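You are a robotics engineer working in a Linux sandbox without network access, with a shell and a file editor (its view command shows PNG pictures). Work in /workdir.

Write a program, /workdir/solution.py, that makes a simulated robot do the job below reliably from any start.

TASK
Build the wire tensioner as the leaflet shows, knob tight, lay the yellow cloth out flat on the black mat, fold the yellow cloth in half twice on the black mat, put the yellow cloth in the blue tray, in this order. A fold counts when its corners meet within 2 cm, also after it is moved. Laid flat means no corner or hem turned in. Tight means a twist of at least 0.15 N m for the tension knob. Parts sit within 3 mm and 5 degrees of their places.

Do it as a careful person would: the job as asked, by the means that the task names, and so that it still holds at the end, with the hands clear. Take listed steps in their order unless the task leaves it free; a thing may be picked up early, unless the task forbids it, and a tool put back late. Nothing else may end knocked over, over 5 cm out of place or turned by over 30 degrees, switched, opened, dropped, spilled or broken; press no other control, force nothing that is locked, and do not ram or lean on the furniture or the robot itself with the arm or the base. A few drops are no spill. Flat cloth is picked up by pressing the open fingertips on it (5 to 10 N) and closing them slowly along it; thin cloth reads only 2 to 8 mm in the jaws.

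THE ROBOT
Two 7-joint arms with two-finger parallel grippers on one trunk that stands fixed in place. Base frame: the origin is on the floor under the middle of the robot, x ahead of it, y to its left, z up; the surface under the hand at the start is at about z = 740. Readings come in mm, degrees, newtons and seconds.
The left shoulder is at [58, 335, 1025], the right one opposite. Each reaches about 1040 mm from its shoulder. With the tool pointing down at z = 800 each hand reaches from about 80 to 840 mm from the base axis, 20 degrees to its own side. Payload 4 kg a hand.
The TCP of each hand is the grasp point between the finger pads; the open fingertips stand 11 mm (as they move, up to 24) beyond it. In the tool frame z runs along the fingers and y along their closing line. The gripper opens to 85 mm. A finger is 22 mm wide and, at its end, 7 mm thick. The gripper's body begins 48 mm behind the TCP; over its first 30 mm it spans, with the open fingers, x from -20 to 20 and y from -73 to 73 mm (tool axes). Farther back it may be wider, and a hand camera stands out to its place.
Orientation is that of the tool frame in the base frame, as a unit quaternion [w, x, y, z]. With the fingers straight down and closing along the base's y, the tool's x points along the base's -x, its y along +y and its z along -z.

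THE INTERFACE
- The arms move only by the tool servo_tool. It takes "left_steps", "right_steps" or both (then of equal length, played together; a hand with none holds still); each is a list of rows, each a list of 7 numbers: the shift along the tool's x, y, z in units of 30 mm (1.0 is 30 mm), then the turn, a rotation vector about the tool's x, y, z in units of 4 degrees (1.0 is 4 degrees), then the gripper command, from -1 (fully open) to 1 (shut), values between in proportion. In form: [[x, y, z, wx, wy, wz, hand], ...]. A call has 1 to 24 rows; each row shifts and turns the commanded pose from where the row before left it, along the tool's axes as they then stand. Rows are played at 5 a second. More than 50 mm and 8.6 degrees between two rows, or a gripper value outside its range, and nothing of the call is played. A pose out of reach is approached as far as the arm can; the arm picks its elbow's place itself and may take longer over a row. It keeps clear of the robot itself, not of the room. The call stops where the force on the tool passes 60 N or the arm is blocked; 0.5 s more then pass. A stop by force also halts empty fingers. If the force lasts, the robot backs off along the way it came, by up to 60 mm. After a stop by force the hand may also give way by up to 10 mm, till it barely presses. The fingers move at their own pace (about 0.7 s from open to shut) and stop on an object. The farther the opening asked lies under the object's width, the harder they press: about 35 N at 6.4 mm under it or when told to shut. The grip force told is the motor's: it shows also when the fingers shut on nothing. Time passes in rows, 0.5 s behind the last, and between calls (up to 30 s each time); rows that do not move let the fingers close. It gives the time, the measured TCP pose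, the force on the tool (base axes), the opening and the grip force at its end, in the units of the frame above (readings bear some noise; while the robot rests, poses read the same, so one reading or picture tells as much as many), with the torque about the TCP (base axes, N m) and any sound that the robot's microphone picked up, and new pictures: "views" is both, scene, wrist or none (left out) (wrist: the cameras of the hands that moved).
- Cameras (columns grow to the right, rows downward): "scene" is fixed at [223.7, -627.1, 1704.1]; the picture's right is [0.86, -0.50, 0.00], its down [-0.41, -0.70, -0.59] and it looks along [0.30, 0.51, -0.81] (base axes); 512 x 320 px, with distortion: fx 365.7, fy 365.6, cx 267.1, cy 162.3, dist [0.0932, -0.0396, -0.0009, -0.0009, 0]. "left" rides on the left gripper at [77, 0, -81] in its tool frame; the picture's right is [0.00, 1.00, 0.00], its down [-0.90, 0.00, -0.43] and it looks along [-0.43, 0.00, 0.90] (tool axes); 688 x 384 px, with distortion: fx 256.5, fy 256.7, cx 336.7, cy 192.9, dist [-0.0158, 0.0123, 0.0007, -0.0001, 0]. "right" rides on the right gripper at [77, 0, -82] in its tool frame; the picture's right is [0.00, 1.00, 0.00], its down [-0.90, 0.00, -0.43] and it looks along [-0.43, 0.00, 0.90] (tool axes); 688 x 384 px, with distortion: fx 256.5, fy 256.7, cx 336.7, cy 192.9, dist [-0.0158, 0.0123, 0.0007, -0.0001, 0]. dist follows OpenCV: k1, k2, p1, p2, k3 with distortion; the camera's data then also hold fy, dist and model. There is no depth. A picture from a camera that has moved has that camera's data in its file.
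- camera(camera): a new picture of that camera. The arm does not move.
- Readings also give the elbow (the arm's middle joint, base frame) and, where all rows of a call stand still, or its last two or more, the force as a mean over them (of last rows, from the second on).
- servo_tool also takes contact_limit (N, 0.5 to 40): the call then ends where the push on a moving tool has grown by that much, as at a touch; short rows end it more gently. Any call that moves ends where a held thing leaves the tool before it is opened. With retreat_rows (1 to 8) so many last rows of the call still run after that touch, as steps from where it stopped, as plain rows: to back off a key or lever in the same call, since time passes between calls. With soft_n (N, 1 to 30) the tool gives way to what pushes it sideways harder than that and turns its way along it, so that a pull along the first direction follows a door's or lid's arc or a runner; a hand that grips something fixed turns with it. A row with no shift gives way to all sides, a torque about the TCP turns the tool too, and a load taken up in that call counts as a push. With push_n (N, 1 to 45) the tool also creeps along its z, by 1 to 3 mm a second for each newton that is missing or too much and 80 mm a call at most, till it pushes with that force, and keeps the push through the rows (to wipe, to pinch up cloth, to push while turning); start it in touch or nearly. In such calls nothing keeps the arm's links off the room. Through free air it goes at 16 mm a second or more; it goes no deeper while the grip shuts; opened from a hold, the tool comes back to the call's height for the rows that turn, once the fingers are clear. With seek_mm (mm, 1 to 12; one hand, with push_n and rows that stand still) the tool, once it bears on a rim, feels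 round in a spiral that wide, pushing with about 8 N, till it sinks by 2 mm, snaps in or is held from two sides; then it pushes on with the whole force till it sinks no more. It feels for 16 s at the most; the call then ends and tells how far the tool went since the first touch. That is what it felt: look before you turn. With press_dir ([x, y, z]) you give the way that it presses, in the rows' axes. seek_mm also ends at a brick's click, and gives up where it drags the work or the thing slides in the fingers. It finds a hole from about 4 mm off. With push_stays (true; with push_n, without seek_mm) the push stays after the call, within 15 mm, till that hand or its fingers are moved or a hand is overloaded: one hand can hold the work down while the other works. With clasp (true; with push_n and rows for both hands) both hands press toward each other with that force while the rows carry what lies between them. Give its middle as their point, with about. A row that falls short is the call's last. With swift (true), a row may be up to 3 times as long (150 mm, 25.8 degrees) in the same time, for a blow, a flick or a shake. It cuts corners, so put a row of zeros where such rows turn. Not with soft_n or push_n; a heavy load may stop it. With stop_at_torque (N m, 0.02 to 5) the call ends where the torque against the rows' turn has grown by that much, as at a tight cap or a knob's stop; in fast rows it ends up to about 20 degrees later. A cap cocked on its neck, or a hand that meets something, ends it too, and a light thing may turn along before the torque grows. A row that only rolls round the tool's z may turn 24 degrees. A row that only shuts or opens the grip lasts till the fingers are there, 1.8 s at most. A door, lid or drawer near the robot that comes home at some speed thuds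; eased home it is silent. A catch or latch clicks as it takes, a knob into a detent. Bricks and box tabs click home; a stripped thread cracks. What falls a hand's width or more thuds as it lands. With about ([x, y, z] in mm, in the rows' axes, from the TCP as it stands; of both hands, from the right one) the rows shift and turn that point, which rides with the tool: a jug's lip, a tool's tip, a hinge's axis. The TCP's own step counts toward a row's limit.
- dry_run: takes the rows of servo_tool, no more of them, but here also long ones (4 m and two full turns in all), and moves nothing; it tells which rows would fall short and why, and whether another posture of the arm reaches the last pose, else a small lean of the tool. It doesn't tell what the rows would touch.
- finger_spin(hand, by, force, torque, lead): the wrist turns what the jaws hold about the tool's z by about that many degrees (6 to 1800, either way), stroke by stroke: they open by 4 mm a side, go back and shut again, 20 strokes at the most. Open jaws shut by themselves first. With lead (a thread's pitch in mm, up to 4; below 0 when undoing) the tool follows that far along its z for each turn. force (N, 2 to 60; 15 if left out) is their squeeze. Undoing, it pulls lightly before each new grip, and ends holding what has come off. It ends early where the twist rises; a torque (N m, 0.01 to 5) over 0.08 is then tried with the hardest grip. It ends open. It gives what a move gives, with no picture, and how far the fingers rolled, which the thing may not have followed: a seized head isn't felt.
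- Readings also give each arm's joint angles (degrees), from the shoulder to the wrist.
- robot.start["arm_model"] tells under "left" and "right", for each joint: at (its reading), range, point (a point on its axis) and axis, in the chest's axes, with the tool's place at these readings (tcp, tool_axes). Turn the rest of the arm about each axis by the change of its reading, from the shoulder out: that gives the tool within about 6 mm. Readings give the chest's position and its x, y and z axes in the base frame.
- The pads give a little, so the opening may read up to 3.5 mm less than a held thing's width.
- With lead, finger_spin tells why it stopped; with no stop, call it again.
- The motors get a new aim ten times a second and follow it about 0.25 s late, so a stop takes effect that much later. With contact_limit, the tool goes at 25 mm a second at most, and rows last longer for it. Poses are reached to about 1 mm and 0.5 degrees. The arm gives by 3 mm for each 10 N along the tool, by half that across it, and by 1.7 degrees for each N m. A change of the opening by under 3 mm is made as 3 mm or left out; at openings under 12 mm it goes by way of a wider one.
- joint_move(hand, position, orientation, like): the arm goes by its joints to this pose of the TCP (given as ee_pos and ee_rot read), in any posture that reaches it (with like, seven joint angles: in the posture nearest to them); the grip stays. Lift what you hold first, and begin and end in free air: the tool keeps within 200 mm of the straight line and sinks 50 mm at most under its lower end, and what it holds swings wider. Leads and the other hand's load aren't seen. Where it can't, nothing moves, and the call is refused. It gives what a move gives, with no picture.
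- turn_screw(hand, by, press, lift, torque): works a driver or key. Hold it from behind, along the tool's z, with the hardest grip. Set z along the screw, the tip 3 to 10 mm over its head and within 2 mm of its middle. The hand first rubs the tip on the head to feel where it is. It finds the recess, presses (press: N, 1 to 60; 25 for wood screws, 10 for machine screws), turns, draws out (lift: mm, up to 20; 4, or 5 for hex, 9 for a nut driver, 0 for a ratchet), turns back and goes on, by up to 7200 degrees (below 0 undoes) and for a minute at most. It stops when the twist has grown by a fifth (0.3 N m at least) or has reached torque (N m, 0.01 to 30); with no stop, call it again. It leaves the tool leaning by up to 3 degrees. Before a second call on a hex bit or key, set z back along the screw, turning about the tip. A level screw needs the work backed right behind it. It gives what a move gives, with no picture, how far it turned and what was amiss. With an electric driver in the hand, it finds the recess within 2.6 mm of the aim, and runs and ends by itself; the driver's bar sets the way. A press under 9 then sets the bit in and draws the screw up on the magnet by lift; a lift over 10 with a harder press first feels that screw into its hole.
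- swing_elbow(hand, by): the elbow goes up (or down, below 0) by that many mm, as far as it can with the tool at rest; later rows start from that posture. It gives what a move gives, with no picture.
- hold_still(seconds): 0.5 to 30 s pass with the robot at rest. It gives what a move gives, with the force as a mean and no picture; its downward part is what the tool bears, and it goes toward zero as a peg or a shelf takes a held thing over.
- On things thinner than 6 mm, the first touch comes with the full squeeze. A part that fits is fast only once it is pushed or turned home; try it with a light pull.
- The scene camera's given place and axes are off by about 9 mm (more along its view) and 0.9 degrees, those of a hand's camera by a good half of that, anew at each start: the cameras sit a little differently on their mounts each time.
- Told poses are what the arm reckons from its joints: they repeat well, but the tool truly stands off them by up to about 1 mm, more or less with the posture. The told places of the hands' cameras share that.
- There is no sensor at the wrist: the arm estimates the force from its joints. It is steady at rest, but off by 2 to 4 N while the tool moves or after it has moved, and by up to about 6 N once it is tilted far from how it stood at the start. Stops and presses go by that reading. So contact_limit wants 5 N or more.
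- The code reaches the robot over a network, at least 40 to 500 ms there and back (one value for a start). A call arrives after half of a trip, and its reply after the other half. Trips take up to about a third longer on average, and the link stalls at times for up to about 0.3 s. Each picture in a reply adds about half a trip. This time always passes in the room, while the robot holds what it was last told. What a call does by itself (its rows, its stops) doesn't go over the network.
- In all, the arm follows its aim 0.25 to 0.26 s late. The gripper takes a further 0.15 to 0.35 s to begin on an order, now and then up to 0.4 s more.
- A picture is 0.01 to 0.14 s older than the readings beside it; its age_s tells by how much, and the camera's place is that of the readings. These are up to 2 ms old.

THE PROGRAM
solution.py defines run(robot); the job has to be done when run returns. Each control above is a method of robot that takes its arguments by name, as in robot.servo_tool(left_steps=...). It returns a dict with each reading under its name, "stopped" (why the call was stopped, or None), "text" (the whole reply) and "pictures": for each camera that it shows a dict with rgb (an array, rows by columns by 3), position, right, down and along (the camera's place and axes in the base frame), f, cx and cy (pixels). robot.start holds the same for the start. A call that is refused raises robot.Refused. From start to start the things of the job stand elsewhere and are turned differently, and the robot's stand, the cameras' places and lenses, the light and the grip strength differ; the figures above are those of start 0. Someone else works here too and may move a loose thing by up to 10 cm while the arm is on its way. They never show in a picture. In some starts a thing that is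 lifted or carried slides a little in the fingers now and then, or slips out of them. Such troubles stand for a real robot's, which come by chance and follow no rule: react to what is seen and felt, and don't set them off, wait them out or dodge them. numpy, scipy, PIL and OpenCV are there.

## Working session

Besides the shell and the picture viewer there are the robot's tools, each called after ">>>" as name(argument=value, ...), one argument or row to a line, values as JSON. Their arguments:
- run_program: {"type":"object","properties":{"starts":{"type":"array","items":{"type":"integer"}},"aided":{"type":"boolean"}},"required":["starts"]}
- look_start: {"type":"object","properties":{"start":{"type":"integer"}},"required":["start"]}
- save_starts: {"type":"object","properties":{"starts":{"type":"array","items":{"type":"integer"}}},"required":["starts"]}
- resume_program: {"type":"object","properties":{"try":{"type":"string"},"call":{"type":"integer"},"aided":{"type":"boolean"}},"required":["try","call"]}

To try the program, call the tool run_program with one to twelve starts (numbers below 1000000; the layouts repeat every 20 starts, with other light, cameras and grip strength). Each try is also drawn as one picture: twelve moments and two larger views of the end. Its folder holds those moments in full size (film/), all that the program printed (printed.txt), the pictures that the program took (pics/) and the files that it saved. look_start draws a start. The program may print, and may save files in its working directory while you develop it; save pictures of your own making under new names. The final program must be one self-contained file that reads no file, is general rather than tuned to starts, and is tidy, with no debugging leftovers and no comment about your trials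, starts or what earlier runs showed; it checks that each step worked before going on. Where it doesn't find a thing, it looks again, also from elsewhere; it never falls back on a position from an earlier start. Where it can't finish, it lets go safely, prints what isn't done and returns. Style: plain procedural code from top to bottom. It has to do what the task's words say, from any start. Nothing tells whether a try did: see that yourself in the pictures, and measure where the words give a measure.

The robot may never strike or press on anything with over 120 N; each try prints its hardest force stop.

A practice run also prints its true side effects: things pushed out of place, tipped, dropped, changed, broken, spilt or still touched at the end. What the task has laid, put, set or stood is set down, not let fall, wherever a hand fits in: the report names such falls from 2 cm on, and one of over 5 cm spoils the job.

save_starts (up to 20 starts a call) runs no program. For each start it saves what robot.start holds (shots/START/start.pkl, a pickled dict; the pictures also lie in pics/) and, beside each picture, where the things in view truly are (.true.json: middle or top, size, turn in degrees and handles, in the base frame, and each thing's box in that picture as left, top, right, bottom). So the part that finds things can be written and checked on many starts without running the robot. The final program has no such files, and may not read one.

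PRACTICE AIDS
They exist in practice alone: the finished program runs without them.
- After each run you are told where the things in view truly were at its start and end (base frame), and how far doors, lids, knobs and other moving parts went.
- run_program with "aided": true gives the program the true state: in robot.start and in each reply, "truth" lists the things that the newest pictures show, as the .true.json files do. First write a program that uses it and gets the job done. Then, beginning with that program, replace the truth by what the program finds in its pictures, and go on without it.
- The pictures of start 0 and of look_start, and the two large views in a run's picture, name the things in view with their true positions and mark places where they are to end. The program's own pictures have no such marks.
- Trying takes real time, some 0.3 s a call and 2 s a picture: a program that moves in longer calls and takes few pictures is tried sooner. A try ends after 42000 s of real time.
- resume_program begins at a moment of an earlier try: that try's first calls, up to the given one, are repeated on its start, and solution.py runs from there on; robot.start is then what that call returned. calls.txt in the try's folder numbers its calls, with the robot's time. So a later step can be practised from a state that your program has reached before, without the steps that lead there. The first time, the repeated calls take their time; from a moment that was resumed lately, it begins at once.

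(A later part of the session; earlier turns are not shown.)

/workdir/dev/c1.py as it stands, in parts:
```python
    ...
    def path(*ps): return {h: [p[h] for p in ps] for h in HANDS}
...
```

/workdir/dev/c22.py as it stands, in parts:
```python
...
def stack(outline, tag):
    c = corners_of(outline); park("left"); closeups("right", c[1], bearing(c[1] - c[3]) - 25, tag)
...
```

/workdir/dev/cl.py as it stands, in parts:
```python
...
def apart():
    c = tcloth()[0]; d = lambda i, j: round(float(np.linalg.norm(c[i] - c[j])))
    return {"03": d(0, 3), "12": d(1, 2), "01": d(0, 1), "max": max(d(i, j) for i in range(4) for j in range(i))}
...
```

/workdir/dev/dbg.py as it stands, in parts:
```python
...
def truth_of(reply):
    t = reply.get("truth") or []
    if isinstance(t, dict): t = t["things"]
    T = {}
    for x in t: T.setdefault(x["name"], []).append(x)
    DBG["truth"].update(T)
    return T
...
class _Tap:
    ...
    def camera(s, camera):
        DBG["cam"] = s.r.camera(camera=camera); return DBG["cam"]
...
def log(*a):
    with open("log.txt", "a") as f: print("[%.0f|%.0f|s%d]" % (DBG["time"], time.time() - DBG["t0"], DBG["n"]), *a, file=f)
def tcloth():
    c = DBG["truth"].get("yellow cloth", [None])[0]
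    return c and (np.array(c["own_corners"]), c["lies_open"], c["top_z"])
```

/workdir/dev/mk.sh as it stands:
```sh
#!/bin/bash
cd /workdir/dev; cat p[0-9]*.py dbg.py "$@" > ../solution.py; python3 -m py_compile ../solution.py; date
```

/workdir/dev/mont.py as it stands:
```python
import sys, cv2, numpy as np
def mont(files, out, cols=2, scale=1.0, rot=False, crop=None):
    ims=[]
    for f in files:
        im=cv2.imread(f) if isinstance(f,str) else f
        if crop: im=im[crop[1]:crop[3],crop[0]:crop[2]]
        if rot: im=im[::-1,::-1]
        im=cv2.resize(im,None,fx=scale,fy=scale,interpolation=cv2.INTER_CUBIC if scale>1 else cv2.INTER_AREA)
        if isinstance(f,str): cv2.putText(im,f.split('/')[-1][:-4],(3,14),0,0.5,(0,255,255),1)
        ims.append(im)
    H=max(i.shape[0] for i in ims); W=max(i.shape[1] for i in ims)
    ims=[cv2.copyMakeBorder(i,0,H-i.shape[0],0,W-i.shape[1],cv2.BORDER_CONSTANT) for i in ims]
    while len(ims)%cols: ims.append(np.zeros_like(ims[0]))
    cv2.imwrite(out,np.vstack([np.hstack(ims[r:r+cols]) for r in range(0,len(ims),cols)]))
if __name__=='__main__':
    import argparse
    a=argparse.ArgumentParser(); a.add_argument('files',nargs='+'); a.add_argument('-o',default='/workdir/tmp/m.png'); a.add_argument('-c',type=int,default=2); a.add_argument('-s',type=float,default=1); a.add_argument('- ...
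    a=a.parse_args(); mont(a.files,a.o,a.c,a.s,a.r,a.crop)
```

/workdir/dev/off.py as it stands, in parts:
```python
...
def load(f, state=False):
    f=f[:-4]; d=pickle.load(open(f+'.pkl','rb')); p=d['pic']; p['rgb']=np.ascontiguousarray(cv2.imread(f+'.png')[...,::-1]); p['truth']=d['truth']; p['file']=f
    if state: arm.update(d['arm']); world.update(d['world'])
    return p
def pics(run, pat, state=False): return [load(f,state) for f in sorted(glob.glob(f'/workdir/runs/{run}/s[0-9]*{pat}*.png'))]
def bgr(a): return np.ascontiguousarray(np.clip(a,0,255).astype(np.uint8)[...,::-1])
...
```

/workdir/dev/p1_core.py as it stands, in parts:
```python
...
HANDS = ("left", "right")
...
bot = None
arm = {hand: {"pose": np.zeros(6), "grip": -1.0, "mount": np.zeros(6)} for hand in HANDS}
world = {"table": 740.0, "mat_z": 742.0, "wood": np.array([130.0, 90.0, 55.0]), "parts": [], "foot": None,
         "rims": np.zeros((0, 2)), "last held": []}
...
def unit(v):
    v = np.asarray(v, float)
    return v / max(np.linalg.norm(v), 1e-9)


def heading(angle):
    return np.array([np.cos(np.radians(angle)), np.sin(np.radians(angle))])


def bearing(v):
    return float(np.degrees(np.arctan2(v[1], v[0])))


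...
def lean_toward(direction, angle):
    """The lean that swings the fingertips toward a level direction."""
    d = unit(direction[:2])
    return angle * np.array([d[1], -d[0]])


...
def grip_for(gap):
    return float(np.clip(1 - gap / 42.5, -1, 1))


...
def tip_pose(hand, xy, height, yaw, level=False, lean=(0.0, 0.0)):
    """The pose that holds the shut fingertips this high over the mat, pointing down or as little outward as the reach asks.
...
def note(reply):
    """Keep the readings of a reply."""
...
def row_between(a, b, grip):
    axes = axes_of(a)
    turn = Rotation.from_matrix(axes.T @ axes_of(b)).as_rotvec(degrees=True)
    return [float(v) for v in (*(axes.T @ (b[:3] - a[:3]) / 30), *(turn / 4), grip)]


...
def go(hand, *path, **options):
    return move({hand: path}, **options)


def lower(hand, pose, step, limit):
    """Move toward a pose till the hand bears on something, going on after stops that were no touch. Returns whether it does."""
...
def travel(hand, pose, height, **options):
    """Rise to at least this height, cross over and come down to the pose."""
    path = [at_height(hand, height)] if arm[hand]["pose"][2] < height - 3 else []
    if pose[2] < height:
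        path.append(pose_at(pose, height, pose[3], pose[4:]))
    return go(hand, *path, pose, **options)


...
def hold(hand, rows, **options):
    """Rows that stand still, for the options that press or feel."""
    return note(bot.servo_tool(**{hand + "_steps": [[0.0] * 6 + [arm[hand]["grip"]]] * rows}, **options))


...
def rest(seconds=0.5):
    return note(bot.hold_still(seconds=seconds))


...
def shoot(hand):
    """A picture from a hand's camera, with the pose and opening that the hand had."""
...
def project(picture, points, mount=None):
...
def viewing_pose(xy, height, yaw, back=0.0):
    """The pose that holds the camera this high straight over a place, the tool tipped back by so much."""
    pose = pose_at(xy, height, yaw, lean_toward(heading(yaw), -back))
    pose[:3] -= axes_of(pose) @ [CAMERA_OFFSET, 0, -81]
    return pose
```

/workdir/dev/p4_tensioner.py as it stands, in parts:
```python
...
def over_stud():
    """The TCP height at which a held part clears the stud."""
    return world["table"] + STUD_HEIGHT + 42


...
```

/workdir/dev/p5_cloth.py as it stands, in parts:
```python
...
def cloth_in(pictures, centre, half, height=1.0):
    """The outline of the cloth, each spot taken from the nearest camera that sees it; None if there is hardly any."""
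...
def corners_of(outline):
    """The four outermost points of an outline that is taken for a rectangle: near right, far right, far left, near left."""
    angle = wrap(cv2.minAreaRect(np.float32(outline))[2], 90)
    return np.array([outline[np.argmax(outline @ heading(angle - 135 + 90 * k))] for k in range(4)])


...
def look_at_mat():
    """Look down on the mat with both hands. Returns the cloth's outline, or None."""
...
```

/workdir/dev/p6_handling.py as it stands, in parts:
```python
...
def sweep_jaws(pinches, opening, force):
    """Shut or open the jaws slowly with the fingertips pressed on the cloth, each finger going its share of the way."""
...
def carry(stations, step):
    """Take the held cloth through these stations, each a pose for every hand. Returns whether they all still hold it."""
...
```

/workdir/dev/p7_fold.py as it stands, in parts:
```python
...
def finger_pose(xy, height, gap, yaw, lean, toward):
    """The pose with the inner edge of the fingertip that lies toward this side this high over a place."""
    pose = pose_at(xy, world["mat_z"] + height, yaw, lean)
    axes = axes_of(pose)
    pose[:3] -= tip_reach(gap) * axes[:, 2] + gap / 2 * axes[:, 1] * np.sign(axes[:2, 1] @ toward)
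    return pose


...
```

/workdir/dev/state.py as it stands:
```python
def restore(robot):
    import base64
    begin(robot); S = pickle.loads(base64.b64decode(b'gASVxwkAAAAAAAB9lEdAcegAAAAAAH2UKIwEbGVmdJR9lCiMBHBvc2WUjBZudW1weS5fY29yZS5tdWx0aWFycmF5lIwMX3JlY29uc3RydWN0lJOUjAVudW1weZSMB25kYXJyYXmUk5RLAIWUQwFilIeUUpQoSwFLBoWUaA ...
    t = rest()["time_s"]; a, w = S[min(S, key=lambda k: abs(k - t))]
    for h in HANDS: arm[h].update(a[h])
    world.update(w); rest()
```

View /workdir/tmp/m.png

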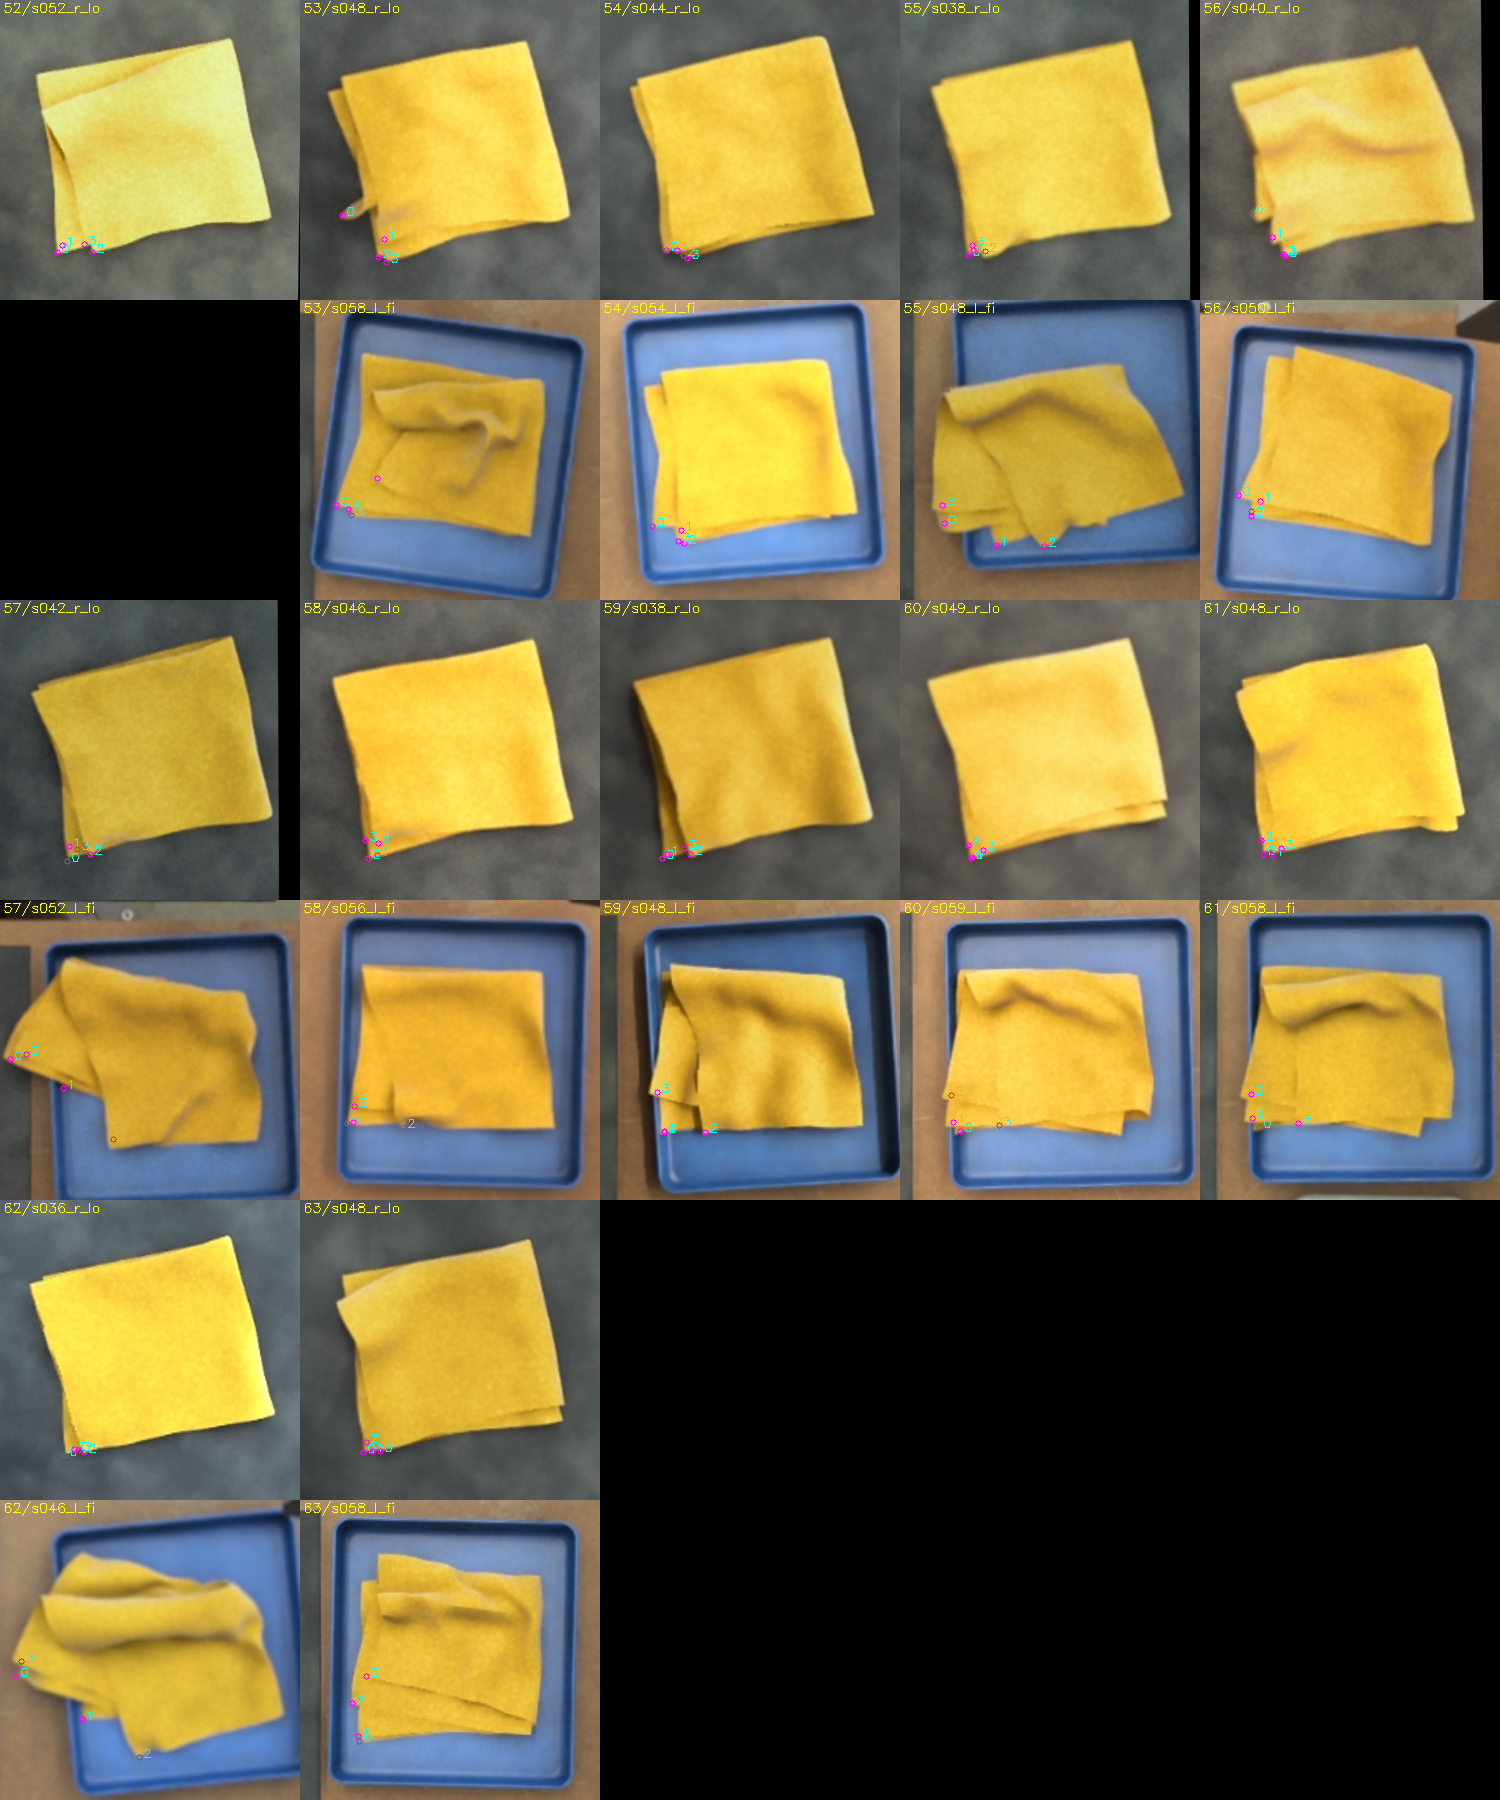

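```bash
cd /workdir/dev; cat off.py; ls ../runs/048_start54 | grep -v pkl | tr '\n' ' '; grep -E "shear|crease gap|lean|hem " ../runs/048_start*/log.txt | cut -c 13-170; python3 - <<'E'
import pickle,glob
f=sorted(glob.glob('/workdir/runs/048_start54/s*.pkl'))[-1]
print(pickle.load(open(f,'rb'))['truth']['yellow cloth'])
E
```

```text
# offline helpers: exec(open('/workdir/dev/off.py').read())
import glob, pickle, os, sys, time
sys.path.insert(0,'/workdir/dev')
for _f in sorted(glob.glob('/workdir/dev/p[0-9]*.py')): exec(compile(open(_f).read(),_f,'exec'))
from mont import mont
np.set_printoptions(precision=2, suppress=True, linewidth=200)
def log(*a): print(*a)
def load(f, state=False):
    f=f[:-4]; d=pickle.load(open(f+'.pkl','rb')); p=d['pic']; p['rgb']=np.ascontiguousarray(cv2.imread(f+'.png')[...,::-1]); p['truth']=d['truth']; p['file']=f
    if state: arm.update(d['arm']); world.update(d['world'])
    return p
def pics(run, pat, state=False): return [load(f,state) for f in sorted(glob.glob(f'/workdir/runs/{run}/s[0-9]*{pat}*.png'))]
def bgr(a): return np.ascontiguousarray(np.clip(a,0,255).astype(np.uint8)[...,::-1])
import json
def start_pic(i,h='right'):
    s=pickle.load(open(f'/workdir/shots/{i}/start.pkl','rb')); p=dict(s['pictures'][h]); p.update(hand=h,gap=85.,file=f'shots/{i}')
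    T={}
    for x in json.load(open(f'/workdir/shots/{i}/pics/000_{h}.true.json'))['things']: T.setdefault(x['name'],[]).append(x)
    p['truth']=T; return p
def calib(r):
    for h in HANDS: arm[h]['mount']=np.zeros(6)
    world['mat']=find_mat(pics(r,'wide'))
    for h in HANDS: arm[h]['mount']=fit_mount(pics(r,h[0]+'_cal')+pics(r,h[0]+'_wide'))[0]
def fused(P, z=742.5, half=290, scale=1.0):
    c=world['mat']['middle']; out=0; tot=0
    for p in P:
        rgb,v,o=top_view(p,c,half,z,scale); g=o+scale*np.moveaxis(np.indices(v.shape),0,-1)
        w=v*np.exp(-np.linalg.norm(g-p['position'][:2],axis=-1)/3).astype(np.float64); out=out+rgb*w[...,None]; tot=tot+w
    im=bgr(out/(tot[...,None]+1e-300))
    T=[p['truth']['yellow cloth'][0] for p in P if 'yellow cloth' in p['truth']]
    if T:
        for i,k in enumerate(T[-1]['own_corners']):
            q=((np.array(k[:2])-o)/scale)[::-1].round().astype(int); cv2.circle(im,tuple(map(int,q)),4,(255,0,255),1); cv2.putText(im,str(i),(int(q[0])+5,int(q[1])),0,0.45,(255,255,0),1)
        cv2.putText(im,P[0]['file'].split('runs/')[1][:16]+' %.2f'%T[-1]['lies_open'],(3,14),0,0.5,(0,255,255),1)
    return im,o
calls.txt film film.png log.txt pics printed.txt s001_l_look_for_mat.png s002_l_look_for_mat.png s003_l_calibrate.png s004_l_calibrate.png s005_l_calibrate.png s006_l_calibrate.png s007_l_calibrate.png s008_l_calibrate.png s009_r_calibrate.png s010_r_calibrate.png s011_r_calibrate.png s012_r_calibrate.png s013_r_calibrate.png s014_r_calibrate.png s015_r_search_table.png s016_r_search_table.png s017_r_search_table.png s018_r_search_table.png s019_l_find_heap.png s020_l_corner_pinch.png s021_l_look_at_mat.png s022_r_look_at_mat.png s023_l_look_at_mat.png s024_r_look_at_mat.png s025_l_look_at_mat.png s026_r_look_at_mat.png s027_l_look_at_mat.png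 s028_r_look_at_mat.png s029_l_look_at_mat.png s030_r_look_at_mat.png s031_l_look_at_mat.png s032_r_look_at_mat.png s033_l_look_at_mat.png s034_r_look_at_mat.png s035_l_look_at_mat.png s036_r_look_at_mat.png s037_l_look_at_mat.png s038_r_look_at_mat.png s039_l_look_at_end.png s040_l_under.png s041_l_shut.png s042_r_look_at_end.png s043_l_look_at_mat.png s044_r_look_at_mat.png s045_r_stack.png s046_r_stack.png s047_r_hanging.png s048_l_look_at_mat.png s049_r_look_at_mat.png s050_r_stack.png s051_r_stack.png s052_l_find_tray.png s053_r_hanging.png s054_l_find_tray.png solution.py start52/log.txt:[427|941|s44] shear -4.4 4.0 -5.9 open 1.00 top 7 short [3, 3, 4, 0]
start52/log.txt:[481|1049|s47] hem [492.4 231.8 744.2] [443.9 202.8] [-0.9  0.1 -0.3]
start52/log.txt:[517|1156|s50] lean [526.1 -55.4 777.9   7.6  12.    1.8]
start52/log.txt:[543|1192|s54] crease gap 4.0
start52/log.txt:[582|1274|s60] crease gap 5.2
start53/log.txt:[224|397|s30] shear 12.9 4.0 13.1 open 0.99 top 8 short [6, 13, 5, 3]
start53/log.txt:[255|426|s32] shear 10.9 8.8 12.2 open 0.99 top 8 short [6, 13, 3, 3]
start53/log.txt:[289|458|s34] shear 10.2 13.3 10.9 open 0.99 top 8 short [5, 13, 1, 1]
start53/log.txt:[323|486|s36] shear 9.1 14.0 10.0 open 1.00 top 8 short [6, 12, -1, 1]
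start53/log.txt:[358|515|s38] shear 8.6 14.0 9.2 open 1.00 top 8 short [6, 11, -1, 0]
start53/log.txt:[461|693|s43] hem [490.5 274.7 744.8] [448.  225.4] [-0.9 -0.  -0.3]
start53/log.txt:[509|887|s46] lean [525.2 -38.4 776.4  14.9  27.9   6.5]
start53/log.txt:[545|934|s50] crease gap 3.9
start53/log.txt:[591|1031|s56] crease gap 6.6
start54/log.txt:[281|560|s32] shear 7.3 4.0 7.7 open 1.00 top 10 short [3, 3, 8, 8]
start54/log.txt:[297|580|s34] shear 0.7 5.7 0.8 open 1.00 top 9 short [1, -1, 2, 2]
start54/log.txt:[312|599|s36] shear -4.8 5.8 -4.7 open 1.00 top 7 short [5, 3, 0, 5]
start54/log.txt:[358|697|s39] hem [504.6 174.6 744.7] [462.3 126.8] [-0.9 -0.  -0.3]
start54/log.txt:[395|840|s42] lean [ 536.7 -128.5  779.9   16.4   17.7   -2.8]
start54/log.txt:[423|880|s46] crease gap 11.3
start54/log.txt:[462|959|s52] crease gap 6.7
start55/log.txt:[219|450|s30] shear -3.8 4.0 -6.0 open 1.00 top 9 short [10, 3, 2, 4]
start55/log.txt:[273|559|s33] hem [498.  180.9 744.4] [447.7 147.8] [-0.9  0.2 -0.3]
start55/log.txt:[307|683|s36] lean [ 522.9 -109.9  777.     7.2   12.     1.6]
start55/log.txt:[341|727|s40] crease gap 7.9
start55/log.txt:[385|823|s46] crease gap 3.6
start56/log.txt:[212|360|s30] shear 7.1 4.0 7.1 open 1.00 top 8 short [2, 2, -2, 0]
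start56/log.txt:[229|381|s32] shear -3.8 4.4 -3.0 open 1.00 top 8 short [8, 3, -2, 0]
start56/log.txt:[283|498|s35] hem [508.7 211.7 744.9] [448.1 160.8] [-0.9  0.1 -0.4]
start56/log.txt:[331|697|s38] lean [522.5 -92.5 778.5  15.4  11.3   3. ]
start56/log.txt:[370|759|s42] crease gap 3.6
start56/log.txt:[416|864|s48] crease gap 6.0
start57/log.txt:[265|580|s34] shear -6.8 4.0 -8.7 open 1.00 top 17 short [5, 8, 3, 1]
start57/log.txt:[313|683|s37] hem [497.4 198.5 744.5] [444.6 165.8] [-0.9  0.2 -0.4]
start57/log.txt:[348|809|s40] lean [ 527.  -101.2  778.     8.    22.9   -3.3]
start57/log.txt:[375|849|s44] crease gap 2.4
start57/log.txt:[412|924|s50] crease gap 2.8
start58/log.txt:[382|909|s38] shear -5.9 4.0 -9.0 open 0.99 top 22 short [19, 6, 10, 9]
start58/log.txt:[434|1017|s41] hem [510.9 266.3 744.8] [442.6 233. ] [-0.9  0.2 -0.4]
start58/log.txt:[472|1122|s44] lean [525.8 -34.  775.7   8.7  29.5   4.6]
start58/log.txt:[503|1162|s48] crease gap 6.7
start58/log.txt:[544|1248|s54] crease gap 5.5
start59/log.txt:[230|437|s30] shear -3.6 4.0 -4.4 open 1.00 top 11 short [4, 0, 1, 3]
start59/log.txt:[287|543|s33] hem [499.6 176.3 744.8] [449.4 141. ] [-0.9  0.1 -0.3]
start59/log.txt:[331|690|s36] lean [ 526.5 -128.4  779.8    8.1   21.4   -4.6]
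start59/log.txt:[362|732|s40] crease gap 2.8
start59/log.txt:[406|822|s46] crease gap 2.4
start60/log.txt:[316|609|s37] shear 14.3 4.0 12.1 open 1.00 top 8 short [-2, 5, 0, 1]
start60/log.txt:[332|630|s39] shear 0.4 5.6 -2.0 open 1.00 top 7 short [0, 3, 2, 3]
start60/log.txt:[348|653|s41] shear -3.6 6.0 -5.4 open 0.99 top 8 short [2, 3, 2, 6]
start60/log.txt:[400|766|s44] hem [503.1 270.  744.8] [444.9 235.9] [-0.9  0.1 -0.4]
start60/log.txt:[430|873|s47] lean [527.6 -23.4 778.4  10.6  11.4   2.2]
start60/log.txt:[458|915|s51] crease gap 3.1
start60/log.txt:[500|1013|s57] crease gap 2.8
start61/log.txt:[261|512|s36] shear 10.7 4.0 10.9 open 1.00 top 17 short [6, 3, 5, -1]
start61/log.txt:[272|528|s38] shear 1.1 5.8 -0.1 open 1.00 top 6 short [1, -1, 2, 0]
start61/log.txt:[283|545|s40] shear -5.6 5.7 -5.4 open 1.00 top 7 short [7, 3, -2, 3]
start61/log.txt:[336|652|s43] hem [518.9 228.3 745.1] [449.4 187. ] [-0.9  0.1 -0.5]
start61/log.txt:[365|752|s46] lean [532.6 -83.2 779.6   5.8  11.7   1.2]
start61/log.txt:[394|795|s50] crease gap 12.1
start61/log.txt:[433|873|s56] crease gap 4.8
start62/log.txt:[202|407|s28] shear -5.7 4.0 -1.8 open 1.00 top 12 short [7, 10, 14, 4]
start62/log.txt:[248|497|s31] hem [513.2 223.9 744.6] [440.9 188.3] [-0.9  0.2 -0.5]
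start62/log.txt:[277|604|s34] lean [527.8 -82.1 779.8   5.4  11.8   1.1]
start62/log.txt:[306|645|s38] crease gap 4.3
start62/log.txt:[345|732|s44] crease gap 2.4
start63/log.txt:[281|492|s36] shear 10.5 4.0 8.6 open 1.00 top 11 short [4, 11, 4, 3]
start63/log.txt:[294|512|s38] shear 1.7 6.0 0.1 open 1.00 top 9 short [0, 6, 1, -1]
start63/log.txt:[306|530|s40] shear -4.5 6.2 -5.7 open 1.00 top 9 short [2, 11, 3, 4]
start63/log.txt:[369|656|s43] hem [513.4 219.9 745.1] [460.1 188.4] [-0.9  0.1 -0.4]
start63/log.txt:[405|790|s46] lean [538.2 -84.  777.2   7.2  24.6  -2.2]
start63/log.txt:[442|836|s50] crease gap 8.0
start63/log.txt:[484|930|s56] crease gap 4.0
[{'name': 'yellow cloth', 'centre': [532.0, 370.0, 749.0], 'corners': [[604.0, 279.0, 745.0], [589.0, 468.0, 758.0], [452.0, 437.0, 761.0], [473.0, 272.0, 746.0]], 'top_z': 768.0, 'own_corners': [[604.0, 279.0, 745.0], [607.0, 306.0, 749.0], [620.0, 309.0, 745.0], [618.0, 303.0, 745.0]], 'lies_open': 0.28}]
```

```bash
cd /workdir/dev; cat > stk.py <<'E'
# stk.py RUN starts...: close-ups of the corner stack with the true corners
exec(open('/workdir/dev/off.py').read())
run=sys.argv[1]; ims=[]
for s in sys.argv[2:]:
    for p in pics(f'{run}_start{s}','stack',True)[:2]:
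        c=np.array(p['truth']['yellow cloth'][0]['own_corners']); q=project(p,c); m=q.mean(0).astype(int)
        im=cv2.getRectSubPix(p['rgb'],(130,130),tuple(map(float,m))); im=bgr(cv2.resize(im,None,fx=3,fy=3,interpolation=cv2.INTER_CUBIC))
        for i,k in enumerate(q): cv2.circle(im,tuple(int(v) for v in (k-m+65)*3),2,(255,0,255),-1)
        cv2.putText(im,s,(3,14),0,0.5,(0,255,255),1); ims.append(im)
mont(ims,'/workdir/tmp/m.png',4)
E
python3 stk.py 048 54 55 57 58 60 62; cat st.py; grep -n -B3 -A3 "camera" ../runs/048_start62/calls.txt | tail -120 | cut -c1-110 | grep -n camera
```

```text
# st.py RUN sNNN [RUN sNNN ...]: states for resume_program, chosen by the robot's time
import sys,glob,pickle,base64
S={}
for run,s in zip(sys.argv[1::2],sys.argv[2::2]):
    f=glob.glob(f'/workdir/runs/{run}/{s}*.pkl')[0]; d=pickle.load(open(f,'rb'))
    S[d['time']]=(d['arm'],d['world'])
    L=[l.split() for l in open(f'/workdir/runs/{run}/calls.txt') if l[0].isdigit()]
    print(run,d['time'],[l[:3] for l in L if abs(float(l[1])-d['time'])<0.7])
open('/workdir/dev/state.py','w').write('''
def restore(robot):
    import base64
    begin(robot); S = pickle.loads(base64.b64decode(%r))
    t = rest()["time_s"]; a, w = S[min(S, key=lambda k: abs(k - t))]
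    for h in HANDS: arm[h].update(a[h])
    world.update(w); rest()
'''%base64.b64encode(pickle.dumps(S)))
3:45:45 73.4 s camera
5:47:47 76.9 s camera
13:55:55 99.3 s camera
14:56:56 99.5 s camera
22:66:66 135.6 s camera
23:67:67 135.8 s camera
31:77:77 169.4 s camera
32:78:78 169.6 s camera
40:89:89 201.8 s camera
41:90:90 202.0 s camera
46:95:95 218.5 s camera
50:99:99 228.5 s camera
51:100:100 228.7 s camera
59:108:108 248.2 s camera
62:111:111 252.4 s camera
64:113:113 256.0 s camera
72:121:121 274.4 s camera
74:123:123 277.3 s camera
79:128:128 285.9 s camera
80:129:129 286.1 s camera
83:132:132 291.1 s camera
85:134:134 293.3 s camera
91:140:140 309.4 s camera
94:143:143 316.3 s camera
97:146:146 323.6 s camera
98:147:147 323.8 s camera
101:150:150 327.9 s camera
103:152:152 330.2 s camera
106:155:155 335.5 s camera
111:160:160 348.6 s camera
114:163:163 357.1 s camera
117:166:166 364.6 s camera
```

View /workdir/tmp/m.png

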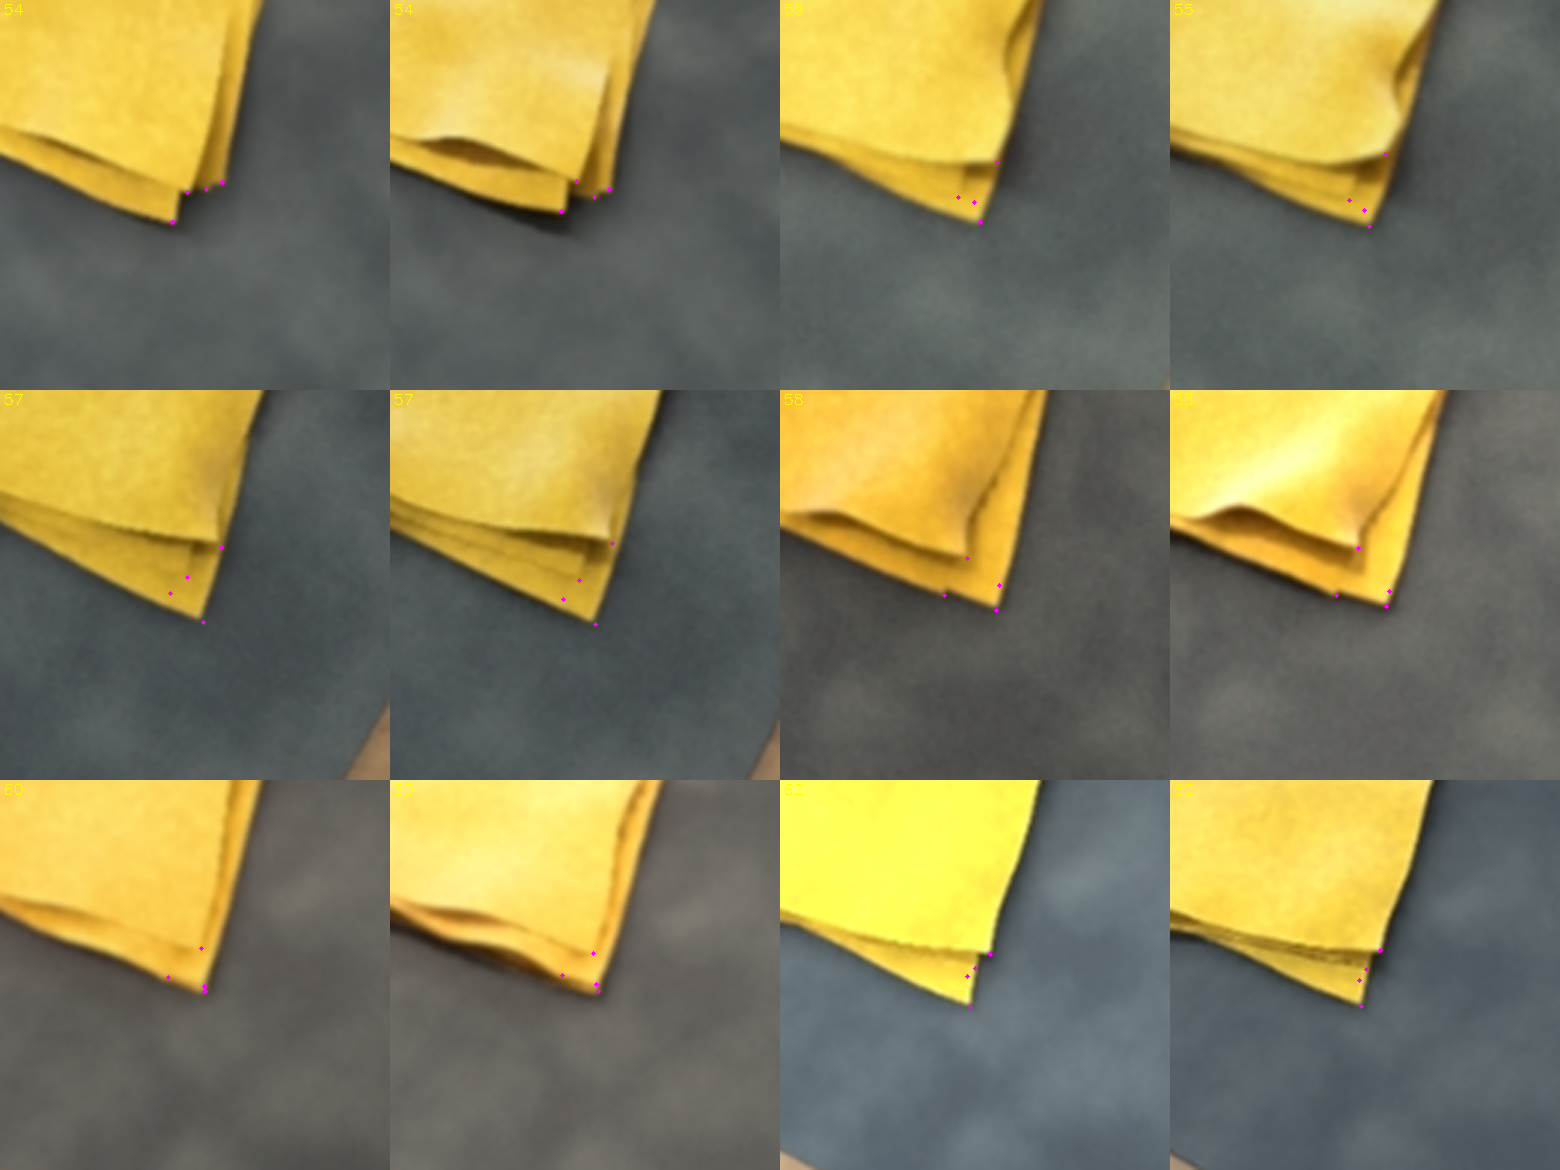

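```bash
cd /workdir/dev; mkdir -p old/ctx9; cp p*.py old/ctx9/
python3 st.py 048_start62 s036
cat > c23.py <<'E'
def layers(tag, cam="right"):
    truth_of(bot.camera(camera=cam)); c = tcloth()[0][ORDER]
    log(tag, c[0].round().astype(int).tolist(), (c[1:] - c[0]).round().astype(int).tolist(), "max", apart()["max"], "open", tcloth()[1], "gap", arm["left"]["gap"], arm["left"]["force"])
def take_stack(corner, inward, depth, thick, force, outside=18):
    yaw = bearing(inward) - 90; spot = corner + depth * inward; wide = depth + outside
    def pose_for(gap, height=thick):
        return finger_pose(spot, height, gap, yaw, lean_toward(inward, min(np.degrees(np.arcsin(min(thick / max(gap, 1), 1))), 14)), inward)
    arm["left"]["grip"] = grip_for(wide)
    travel("left", pose_for(wide, 35), over_stud(), step=48)
    lower("left", pose_for(wide, thick - 1), 5, 8)
    gaps = [wide] * 4 + list(np.linspace(wide, 0, 14)[1:]) + [0]
    track = [pose_for(g) for g in gaps]
    rows = [row_between(a, b, grip_for(g)) for a, b, g in zip(track, track[1:], gaps[1:])]
    if STEPWISE:
        for k in (0, 7, 11, 14):
            n = {0: 7, 7: 11, 11: 14, 14: 99}[k]
            note(bot.servo_tool(left_steps=rows[k:n], push_n=force)); shoot("right", "sweep"); layers("sweep")
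    else: note(bot.servo_tool(left_steps=rows, push_n=force))
    arm["left"]["grip"] = 1.0
    return yaw, wide
def run(robot):
    global ORDER, STEPWISE
    restore(robot); ORDER = [1, 0, 3, 2]; STEPWISE = True
    outline = cloth_in([shoot(h) for h in HANDS], world["mat"]["middle"], 330); layers("start")
    c = corners_of(outline); corner, inward = c[1], unit(c[3] - c[1]); side = heading(bearing(inward) + 90)
    arm["right"]["grip"] = -1.0
    travel("right", viewing_pose(corner + (-150, -130), world["table"] + 215, 215, 62), over_stud(), step=48, within=15); log(arm["right"]["pose"])
    yaw, wide = take_stack(corner, inward, DEPTH, THICK, PUSH); layers("shut")
    spot = corner + DEPTH * inward
    for on, h in ((15, 50), (60, 140), (110, 230)):
        carry([{"left": tip_pose("left", spot + on * inward, h, yaw)}], 15); shoot("right", "lift"); layers("lift%d" % h)
    way = heading(45); end = world["mat"]["middle"] + 110 * way; yaw = 135
    for back, h, tilt in ((280, 215, 0), (200, 170, 10), (65, 45, 20), (30, 20, 20), (0, 8, 14)):
        carry([{"left": tip_pose("left", end - back * way, h, yaw, lean=lean_toward(way, -tilt))}], 18)
    layers("laid", "left")
    sweep_jaws({"left": {"gap": wide, "share": 1.0, "line": 225, "yaw": yaw}}, True, 4)
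    look_at_mat(); layers("end")
E
echo 'DEPTH, THICK, PUSH = 38, 4.5, 8' > v.py; ./mk.sh cl.py state.py c23.py v.py
```

```text
048_start62 285.8 [['127', '285.8', 's'], ['128', '285.9', 's'], ['129', '286.1', 's']]
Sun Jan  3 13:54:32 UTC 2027
```

>>> resume_program(
  try="048_start62",
  call=129,
  aided=true,
)

```text
start 62: the program crashed; ended at 352 s after 46 calls; force stops 0; side effects: none; picture: runs/049_start62/film.png
truly, at the start (base frame, mm): tensioner foot middle [730.0, -352.0, 791.0], turned -84.0 degrees; pressure disc middle [565.0, -306.0, 744.0], turned -170.0 degrees; felt pad middle [549.0, -450.0, 745.0], turned -151.0 degrees; felt pad middle [720.0, -216.0, 745.0], turned -149.0 degrees; pressure disc middle [447.0, -293.0, 744.0], turned -89.0 degrees; buffer sleeve middle [615.0, -361.0, 751.0], turned -172.0 degrees; thrust collar middle [632.0, -200.0, 744.0], turned -26.0 degrees; tension knob middle [371.0, -294.0, 748.0], turned -21.0 degrees; yellow cloth middle [722.0, 377.0, 760.0], its own corners [[750.0, 453.0, 781.0], [636.0, 443.0, 745.0], [669.0, 293.0, 776.0], [785.0, 308.0, 745.0]], 25% lying open; black mat top [545.0, 50.0, 742.0], turned -90.0 degrees; tray top [473.0, 447.0, 744.0], turned -84.0 degrees; blue tray middle [473.0, 447.0, 752.0], turned -84.0 degrees
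truly, at the end (base frame, mm): tensioner foot middle [730.0, -352.0, 791.0], turned -84.0 degrees; pressure disc middle [565.0, -306.0, 744.0], turned -170.0 degrees; felt pad middle [549.0, -450.0, 745.0], turned -151.0 degrees; felt pad middle [720.0, -216.0, 745.0], turned -149.0 degrees; pressure disc middle [447.0, -293.0, 744.0], turned -89.0 degrees; buffer sleeve middle [615.0, -361.0, 751.0], turned -172.0 degrees; thrust collar middle [632.0, -200.0, 744.0], turned -26.0 degrees; tension knob middle [371.0, -294.0, 748.0], turned -21.0 degrees; yellow cloth middle [557.0, 65.0, 750.0], its own corners [[639.0, 147.0, 743.0], [613.0, 29.0, 743.0], [634.0, 160.0, 747.0], [631.0, 153.0, 745.0]], 30% lying open; black mat top [545.0, 50.0, 742.0], turned -90.0 degrees; tray top [473.0, 447.0, 744.0], turned -84.0 degrees; blue tray middle [473.0, 447.0, 752.0], turned -84.0 degrees
Traceback (most recent call last):
  File "solution.py", line 1971, in run
    look_at_mat(); layers("end")
    ~~~~~~~~~~~^^
  File "solution.py", line 1168, in look_at_mat
    park(hand)
    ~~~~^^^^^^
  File "solution.py", line 265, in park
    reset_posture(hand)
    ~~~~~~~~~~~~~^^^^^^
  File "solution.py", line 252, in reset_posture
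    note(bot.joint_move(hand=hand, position=[float(v) for v in pose[:3]], orientation=[w, x, y, z],
         ~~~~~~~~~~~~~~^^^^^^^^^^^^^^^^^^^^^^^^^^^^^^^^^^^^^^^^^^^^^^^^^^^^^^^^^^^^^^^^^^^^^^^^^^^^
Refused: it found no way there; nothing moved
```

```bash
cd /workdir/dev; cat lg.sh; ./lg.sh 049_start62; cat full.py
```

```text
#!/bin/bash
sed 's/np.float64//g; s/np.True_/T/g; s/array//g; s/\(\.[0-9][0-9]\)[0-9]*/\1/g; s/the force on the tool changed.*got/TOUCH/; s/  */ /g' /workdir/runs/$1/log.txt | cut -c1-${2:-400}
[288|566|s2] start [591, -96, 743] [[5, -8, 1], [1, 3, 3], [3, 8, 9]] max 18 open 0.28 gap 85.2 [-1.6 -0.4 -0. ]
[302|573|s2] [ 486.9 -191.4 889.3 163.1 30.2 -41.9]
[308|588|s3] sweep [594, -99, 743] [[2, -6, 2], [1, 3, 3], [2, 7, 8]] max 14 open 0.28 gap 37.7 [-1.3 -0.6 7.2]
[310|595|s4] sweep [586, -92, 743] [[-3, -4, 3], [1, 2, 4], [4, 5, 8]] max 12 open 0.27 gap 20.4 [ 1.5 -2.4 7.6]
[312|601|s5] sweep [582, -90, 743] [[-2, -4, 5], [2, 2, 6], [6, 6, 9]] max 13 open 0.27 gap 16.8 [ 1.6 -0.4 7.5]
[314|610|s6] sweep [570, -83, 744] [[-3, -3, 6], [1, 3, 8], [3, 2, 20]] max 20 open 0.26 gap 3.6 [-3.6 0.8 9.2]
[314|611|s6] shut [570, -83, 744] [[-3, -3, 6], [1, 3, 8], [3, 2, 20]] max 20 open 0.26 gap 3.6 [-3.6 0.8 9.2]
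[317|622|s7] lift50 [579, -88, 754] [[-27, 15, 36], [-24, 21, 37], [-24, 21, 50]] max 59 open 0.26 gap 3.1 [-2.1 2.8 -1.5]
[320|632|s8] lift140 [580, -89, 754] [[-64, 42, 134], [-61, 47, 135], [-61, 48, 148]] max 167 open 0.23 gap 3.1 [-2.7 1.1 -1.5]
[322|642|s9] lift230 [554, -71, 755] [[-78, 55, 223], [-75, 61, 224], [-76, 61, 237]] max 256 open 0.16 gap 3.1 [-2.4 -1. -2.1]
[333|681|s9] laid [612, 28, 743] [[10, 103, 14], [6, 107, 15], [9, 107, 28]] max 111 open 0.28 gap 3.1 [-1.8 -0.3 -0.7]
[352|701|s9] posture right [ 40.7 5.4 64.4 101.3 174.9 -76.5 -65.4] [ 379.8 -429.7 1059.2 -90.3 0.1 -0.1]
# full.py RUN cols scale names...: whole pictures
exec(open('/workdir/dev/off.py').read())
ims=[]; sc=float(sys.argv[3])
for run in sys.argv[1].split(','):
  for f in sorted(glob.glob(f'/workdir/runs/{run}/s[0-9]*.png')):
    if any(o in os.path.basename(f) for o in sys.argv[4:]):
        im=cv2.resize(cv2.imread(f),None,fx=sc,fy=sc,interpolation=cv2.INTER_CUBIC if sc>1 else cv2.INTER_AREA); cv2.putText(im,run[:3]+run[9:]+' '+os.path.basename(f)[:-4],(3,14),0,0.5,(0,255,255),1); ims.append(im)
mont(ims,'/workdir/tmp/m.png',int(sys.argv[2]))
```

```bash
cd /workdir/dev; cat > zs.py <<'E'
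# zs.py RUN[,RUN] cols half zoom names...: pictures cropped round the true corners
exec(open('/workdir/dev/off.py').read())
ims=[]; H=int(sys.argv[3]); Z=float(sys.argv[4])
for run in sys.argv[1].split(','):
  for f in sorted(glob.glob(f'/workdir/runs/{run}*/s[0-9]*.png')):
    if any(o in os.path.basename(f) for o in sys.argv[5:]):
        p=load(f,True)
        if 'yellow cloth' not in p['truth']: continue
        c=np.array(p['truth']['yellow cloth'][0]['own_corners']); q=project(p,c); m=np.median(q,0).astype(int)
        im=bgr(cv2.resize(cv2.getRectSubPix(p['rgb'],(2*H,2*H),tuple(map(float,np.clip(m,0,(687,383))))),None,fx=Z,fy=Z,interpolation=cv2.INTER_CUBIC))
        for k in q: cv2.circle(im,tuple(int(v) for v in (k-np.clip(m,0,(687,383))+H)*Z),2,(255,0,255),-1)
        cv2.putText(im,f.split('runs/')[1].replace('_start',' ')[:-4],(3,14),0,0.45,(0,255,255),1); ims.append(im)
mont(ims,'/workdir/tmp/m.png',int(sys.argv[2]))
E
python3 zs.py 049 4 70 2.6 sweep lift
```

```text
(no output)
```

View /workdir/tmp/m.png

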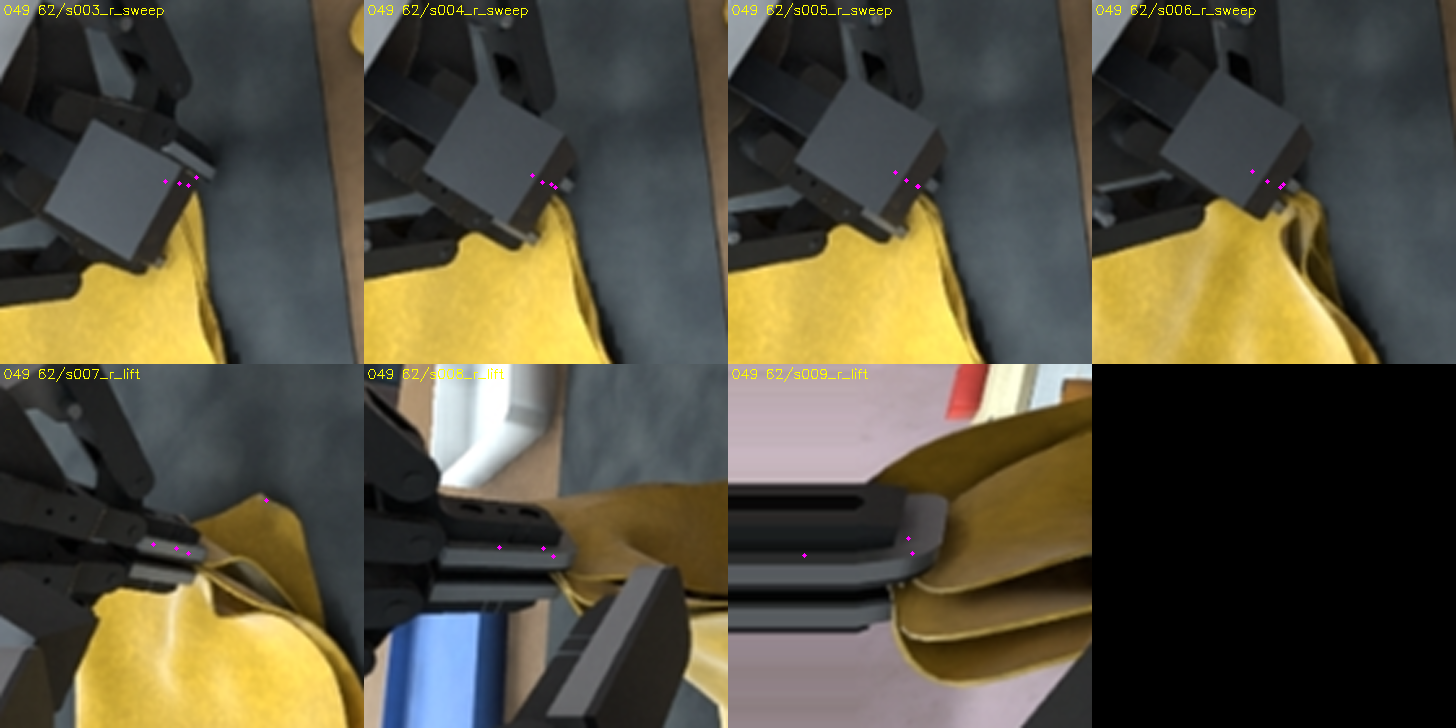

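```bash
cd /workdir/dev; cat > c24.py <<'E'
def layers(tag, cam="right"):
    truth_of(bot.camera(camera=cam)); c = tcloth()[0][ORDER]
    log(tag, c[0].round().astype(int).tolist(), (c[1:] - c[0]).round().astype(int).tolist(), "max", apart()["max"], "open", tcloth()[1], "gap", arm["left"]["gap"], arm["left"]["force"], (arm["left"]["torque"] * 100).round(), arm["left"]["pose"][2])
def take_stack(outer, inward, wide, thick, force, share, yaw):
    def pose_for(gap, height=thick):
        spot = outer + (wide - (1 - share) * (wide - gap)) * inward
        return finger_pose(spot, height, gap, yaw, lean_toward(inward, min(np.degrees(np.arcsin(min(thick / max(gap, 1), 1))), MOST)), inward)
    arm["left"]["grip"] = grip_for(wide)
    travel("left", pose_for(wide, 35), over_stud(), step=48); rest(); layers("hover")
    lower("left", pose_for(wide, thick - 1), 5, 8); hold("left", 4, push_n=force); layers("pressed")
    gaps = [wide] * 2 + list(np.linspace(wide, 0, 14)[1:]) + [0]
    track = [pose_for(g) for g in gaps]
    note(bot.servo_tool(left_steps=[row_between(a, b, grip_for(g)) for a, b, g in zip(track, track[1:], gaps[1:])], push_n=force))
    arm["left"]["grip"] = 1.0
def run(robot):
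    global ORDER
    restore(robot); ORDER = [1, 0, 3, 2]; log("V", V, MOST)
    outline = cloth_in([shoot(h) for h in HANDS], world["mat"]["middle"], 330); layers("start")
    c = corners_of(outline); corner = c[1]; diagonal = unit(c[3] - c[1])
    turn, out, aside, wide, thick, force, share = V
    inward = heading(bearing(diagonal) + turn); side = heading(bearing(inward) + 90); yaw = bearing(inward) + 90
    arm["right"]["grip"] = -1.0
    travel("right", viewing_pose(corner + (-150, -130), world["table"] + 215, 215, 62), over_stud(), step=48, within=15)
    take_stack(corner - out * inward + aside * side, inward, wide, thick, force, share, yaw); shoot("right", "shut"); layers("shut")
    spot = arm["left"]["pose"][:2]
    for on, h in ((15, 50), (50, 120)):
        carry([{"left": tip_pose("left", spot + on * diagonal, h, yaw)}], 15); shoot("right", "lift"); layers("lift%d" % h)
E
cat > go.sh <<'E'
#!/bin/bash
# go.sh cN.py 'python line'
cd /workdir/dev; echo "$2" > v.py; ./mk.sh cl.py state.py $1 v.py
E
chmod +x go.sh; ./go.sh c24.py 'V, MOST = (0, 14, 0, 60, 3.0, 12, 1.0), 5'
```

```text
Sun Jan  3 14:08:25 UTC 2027
```

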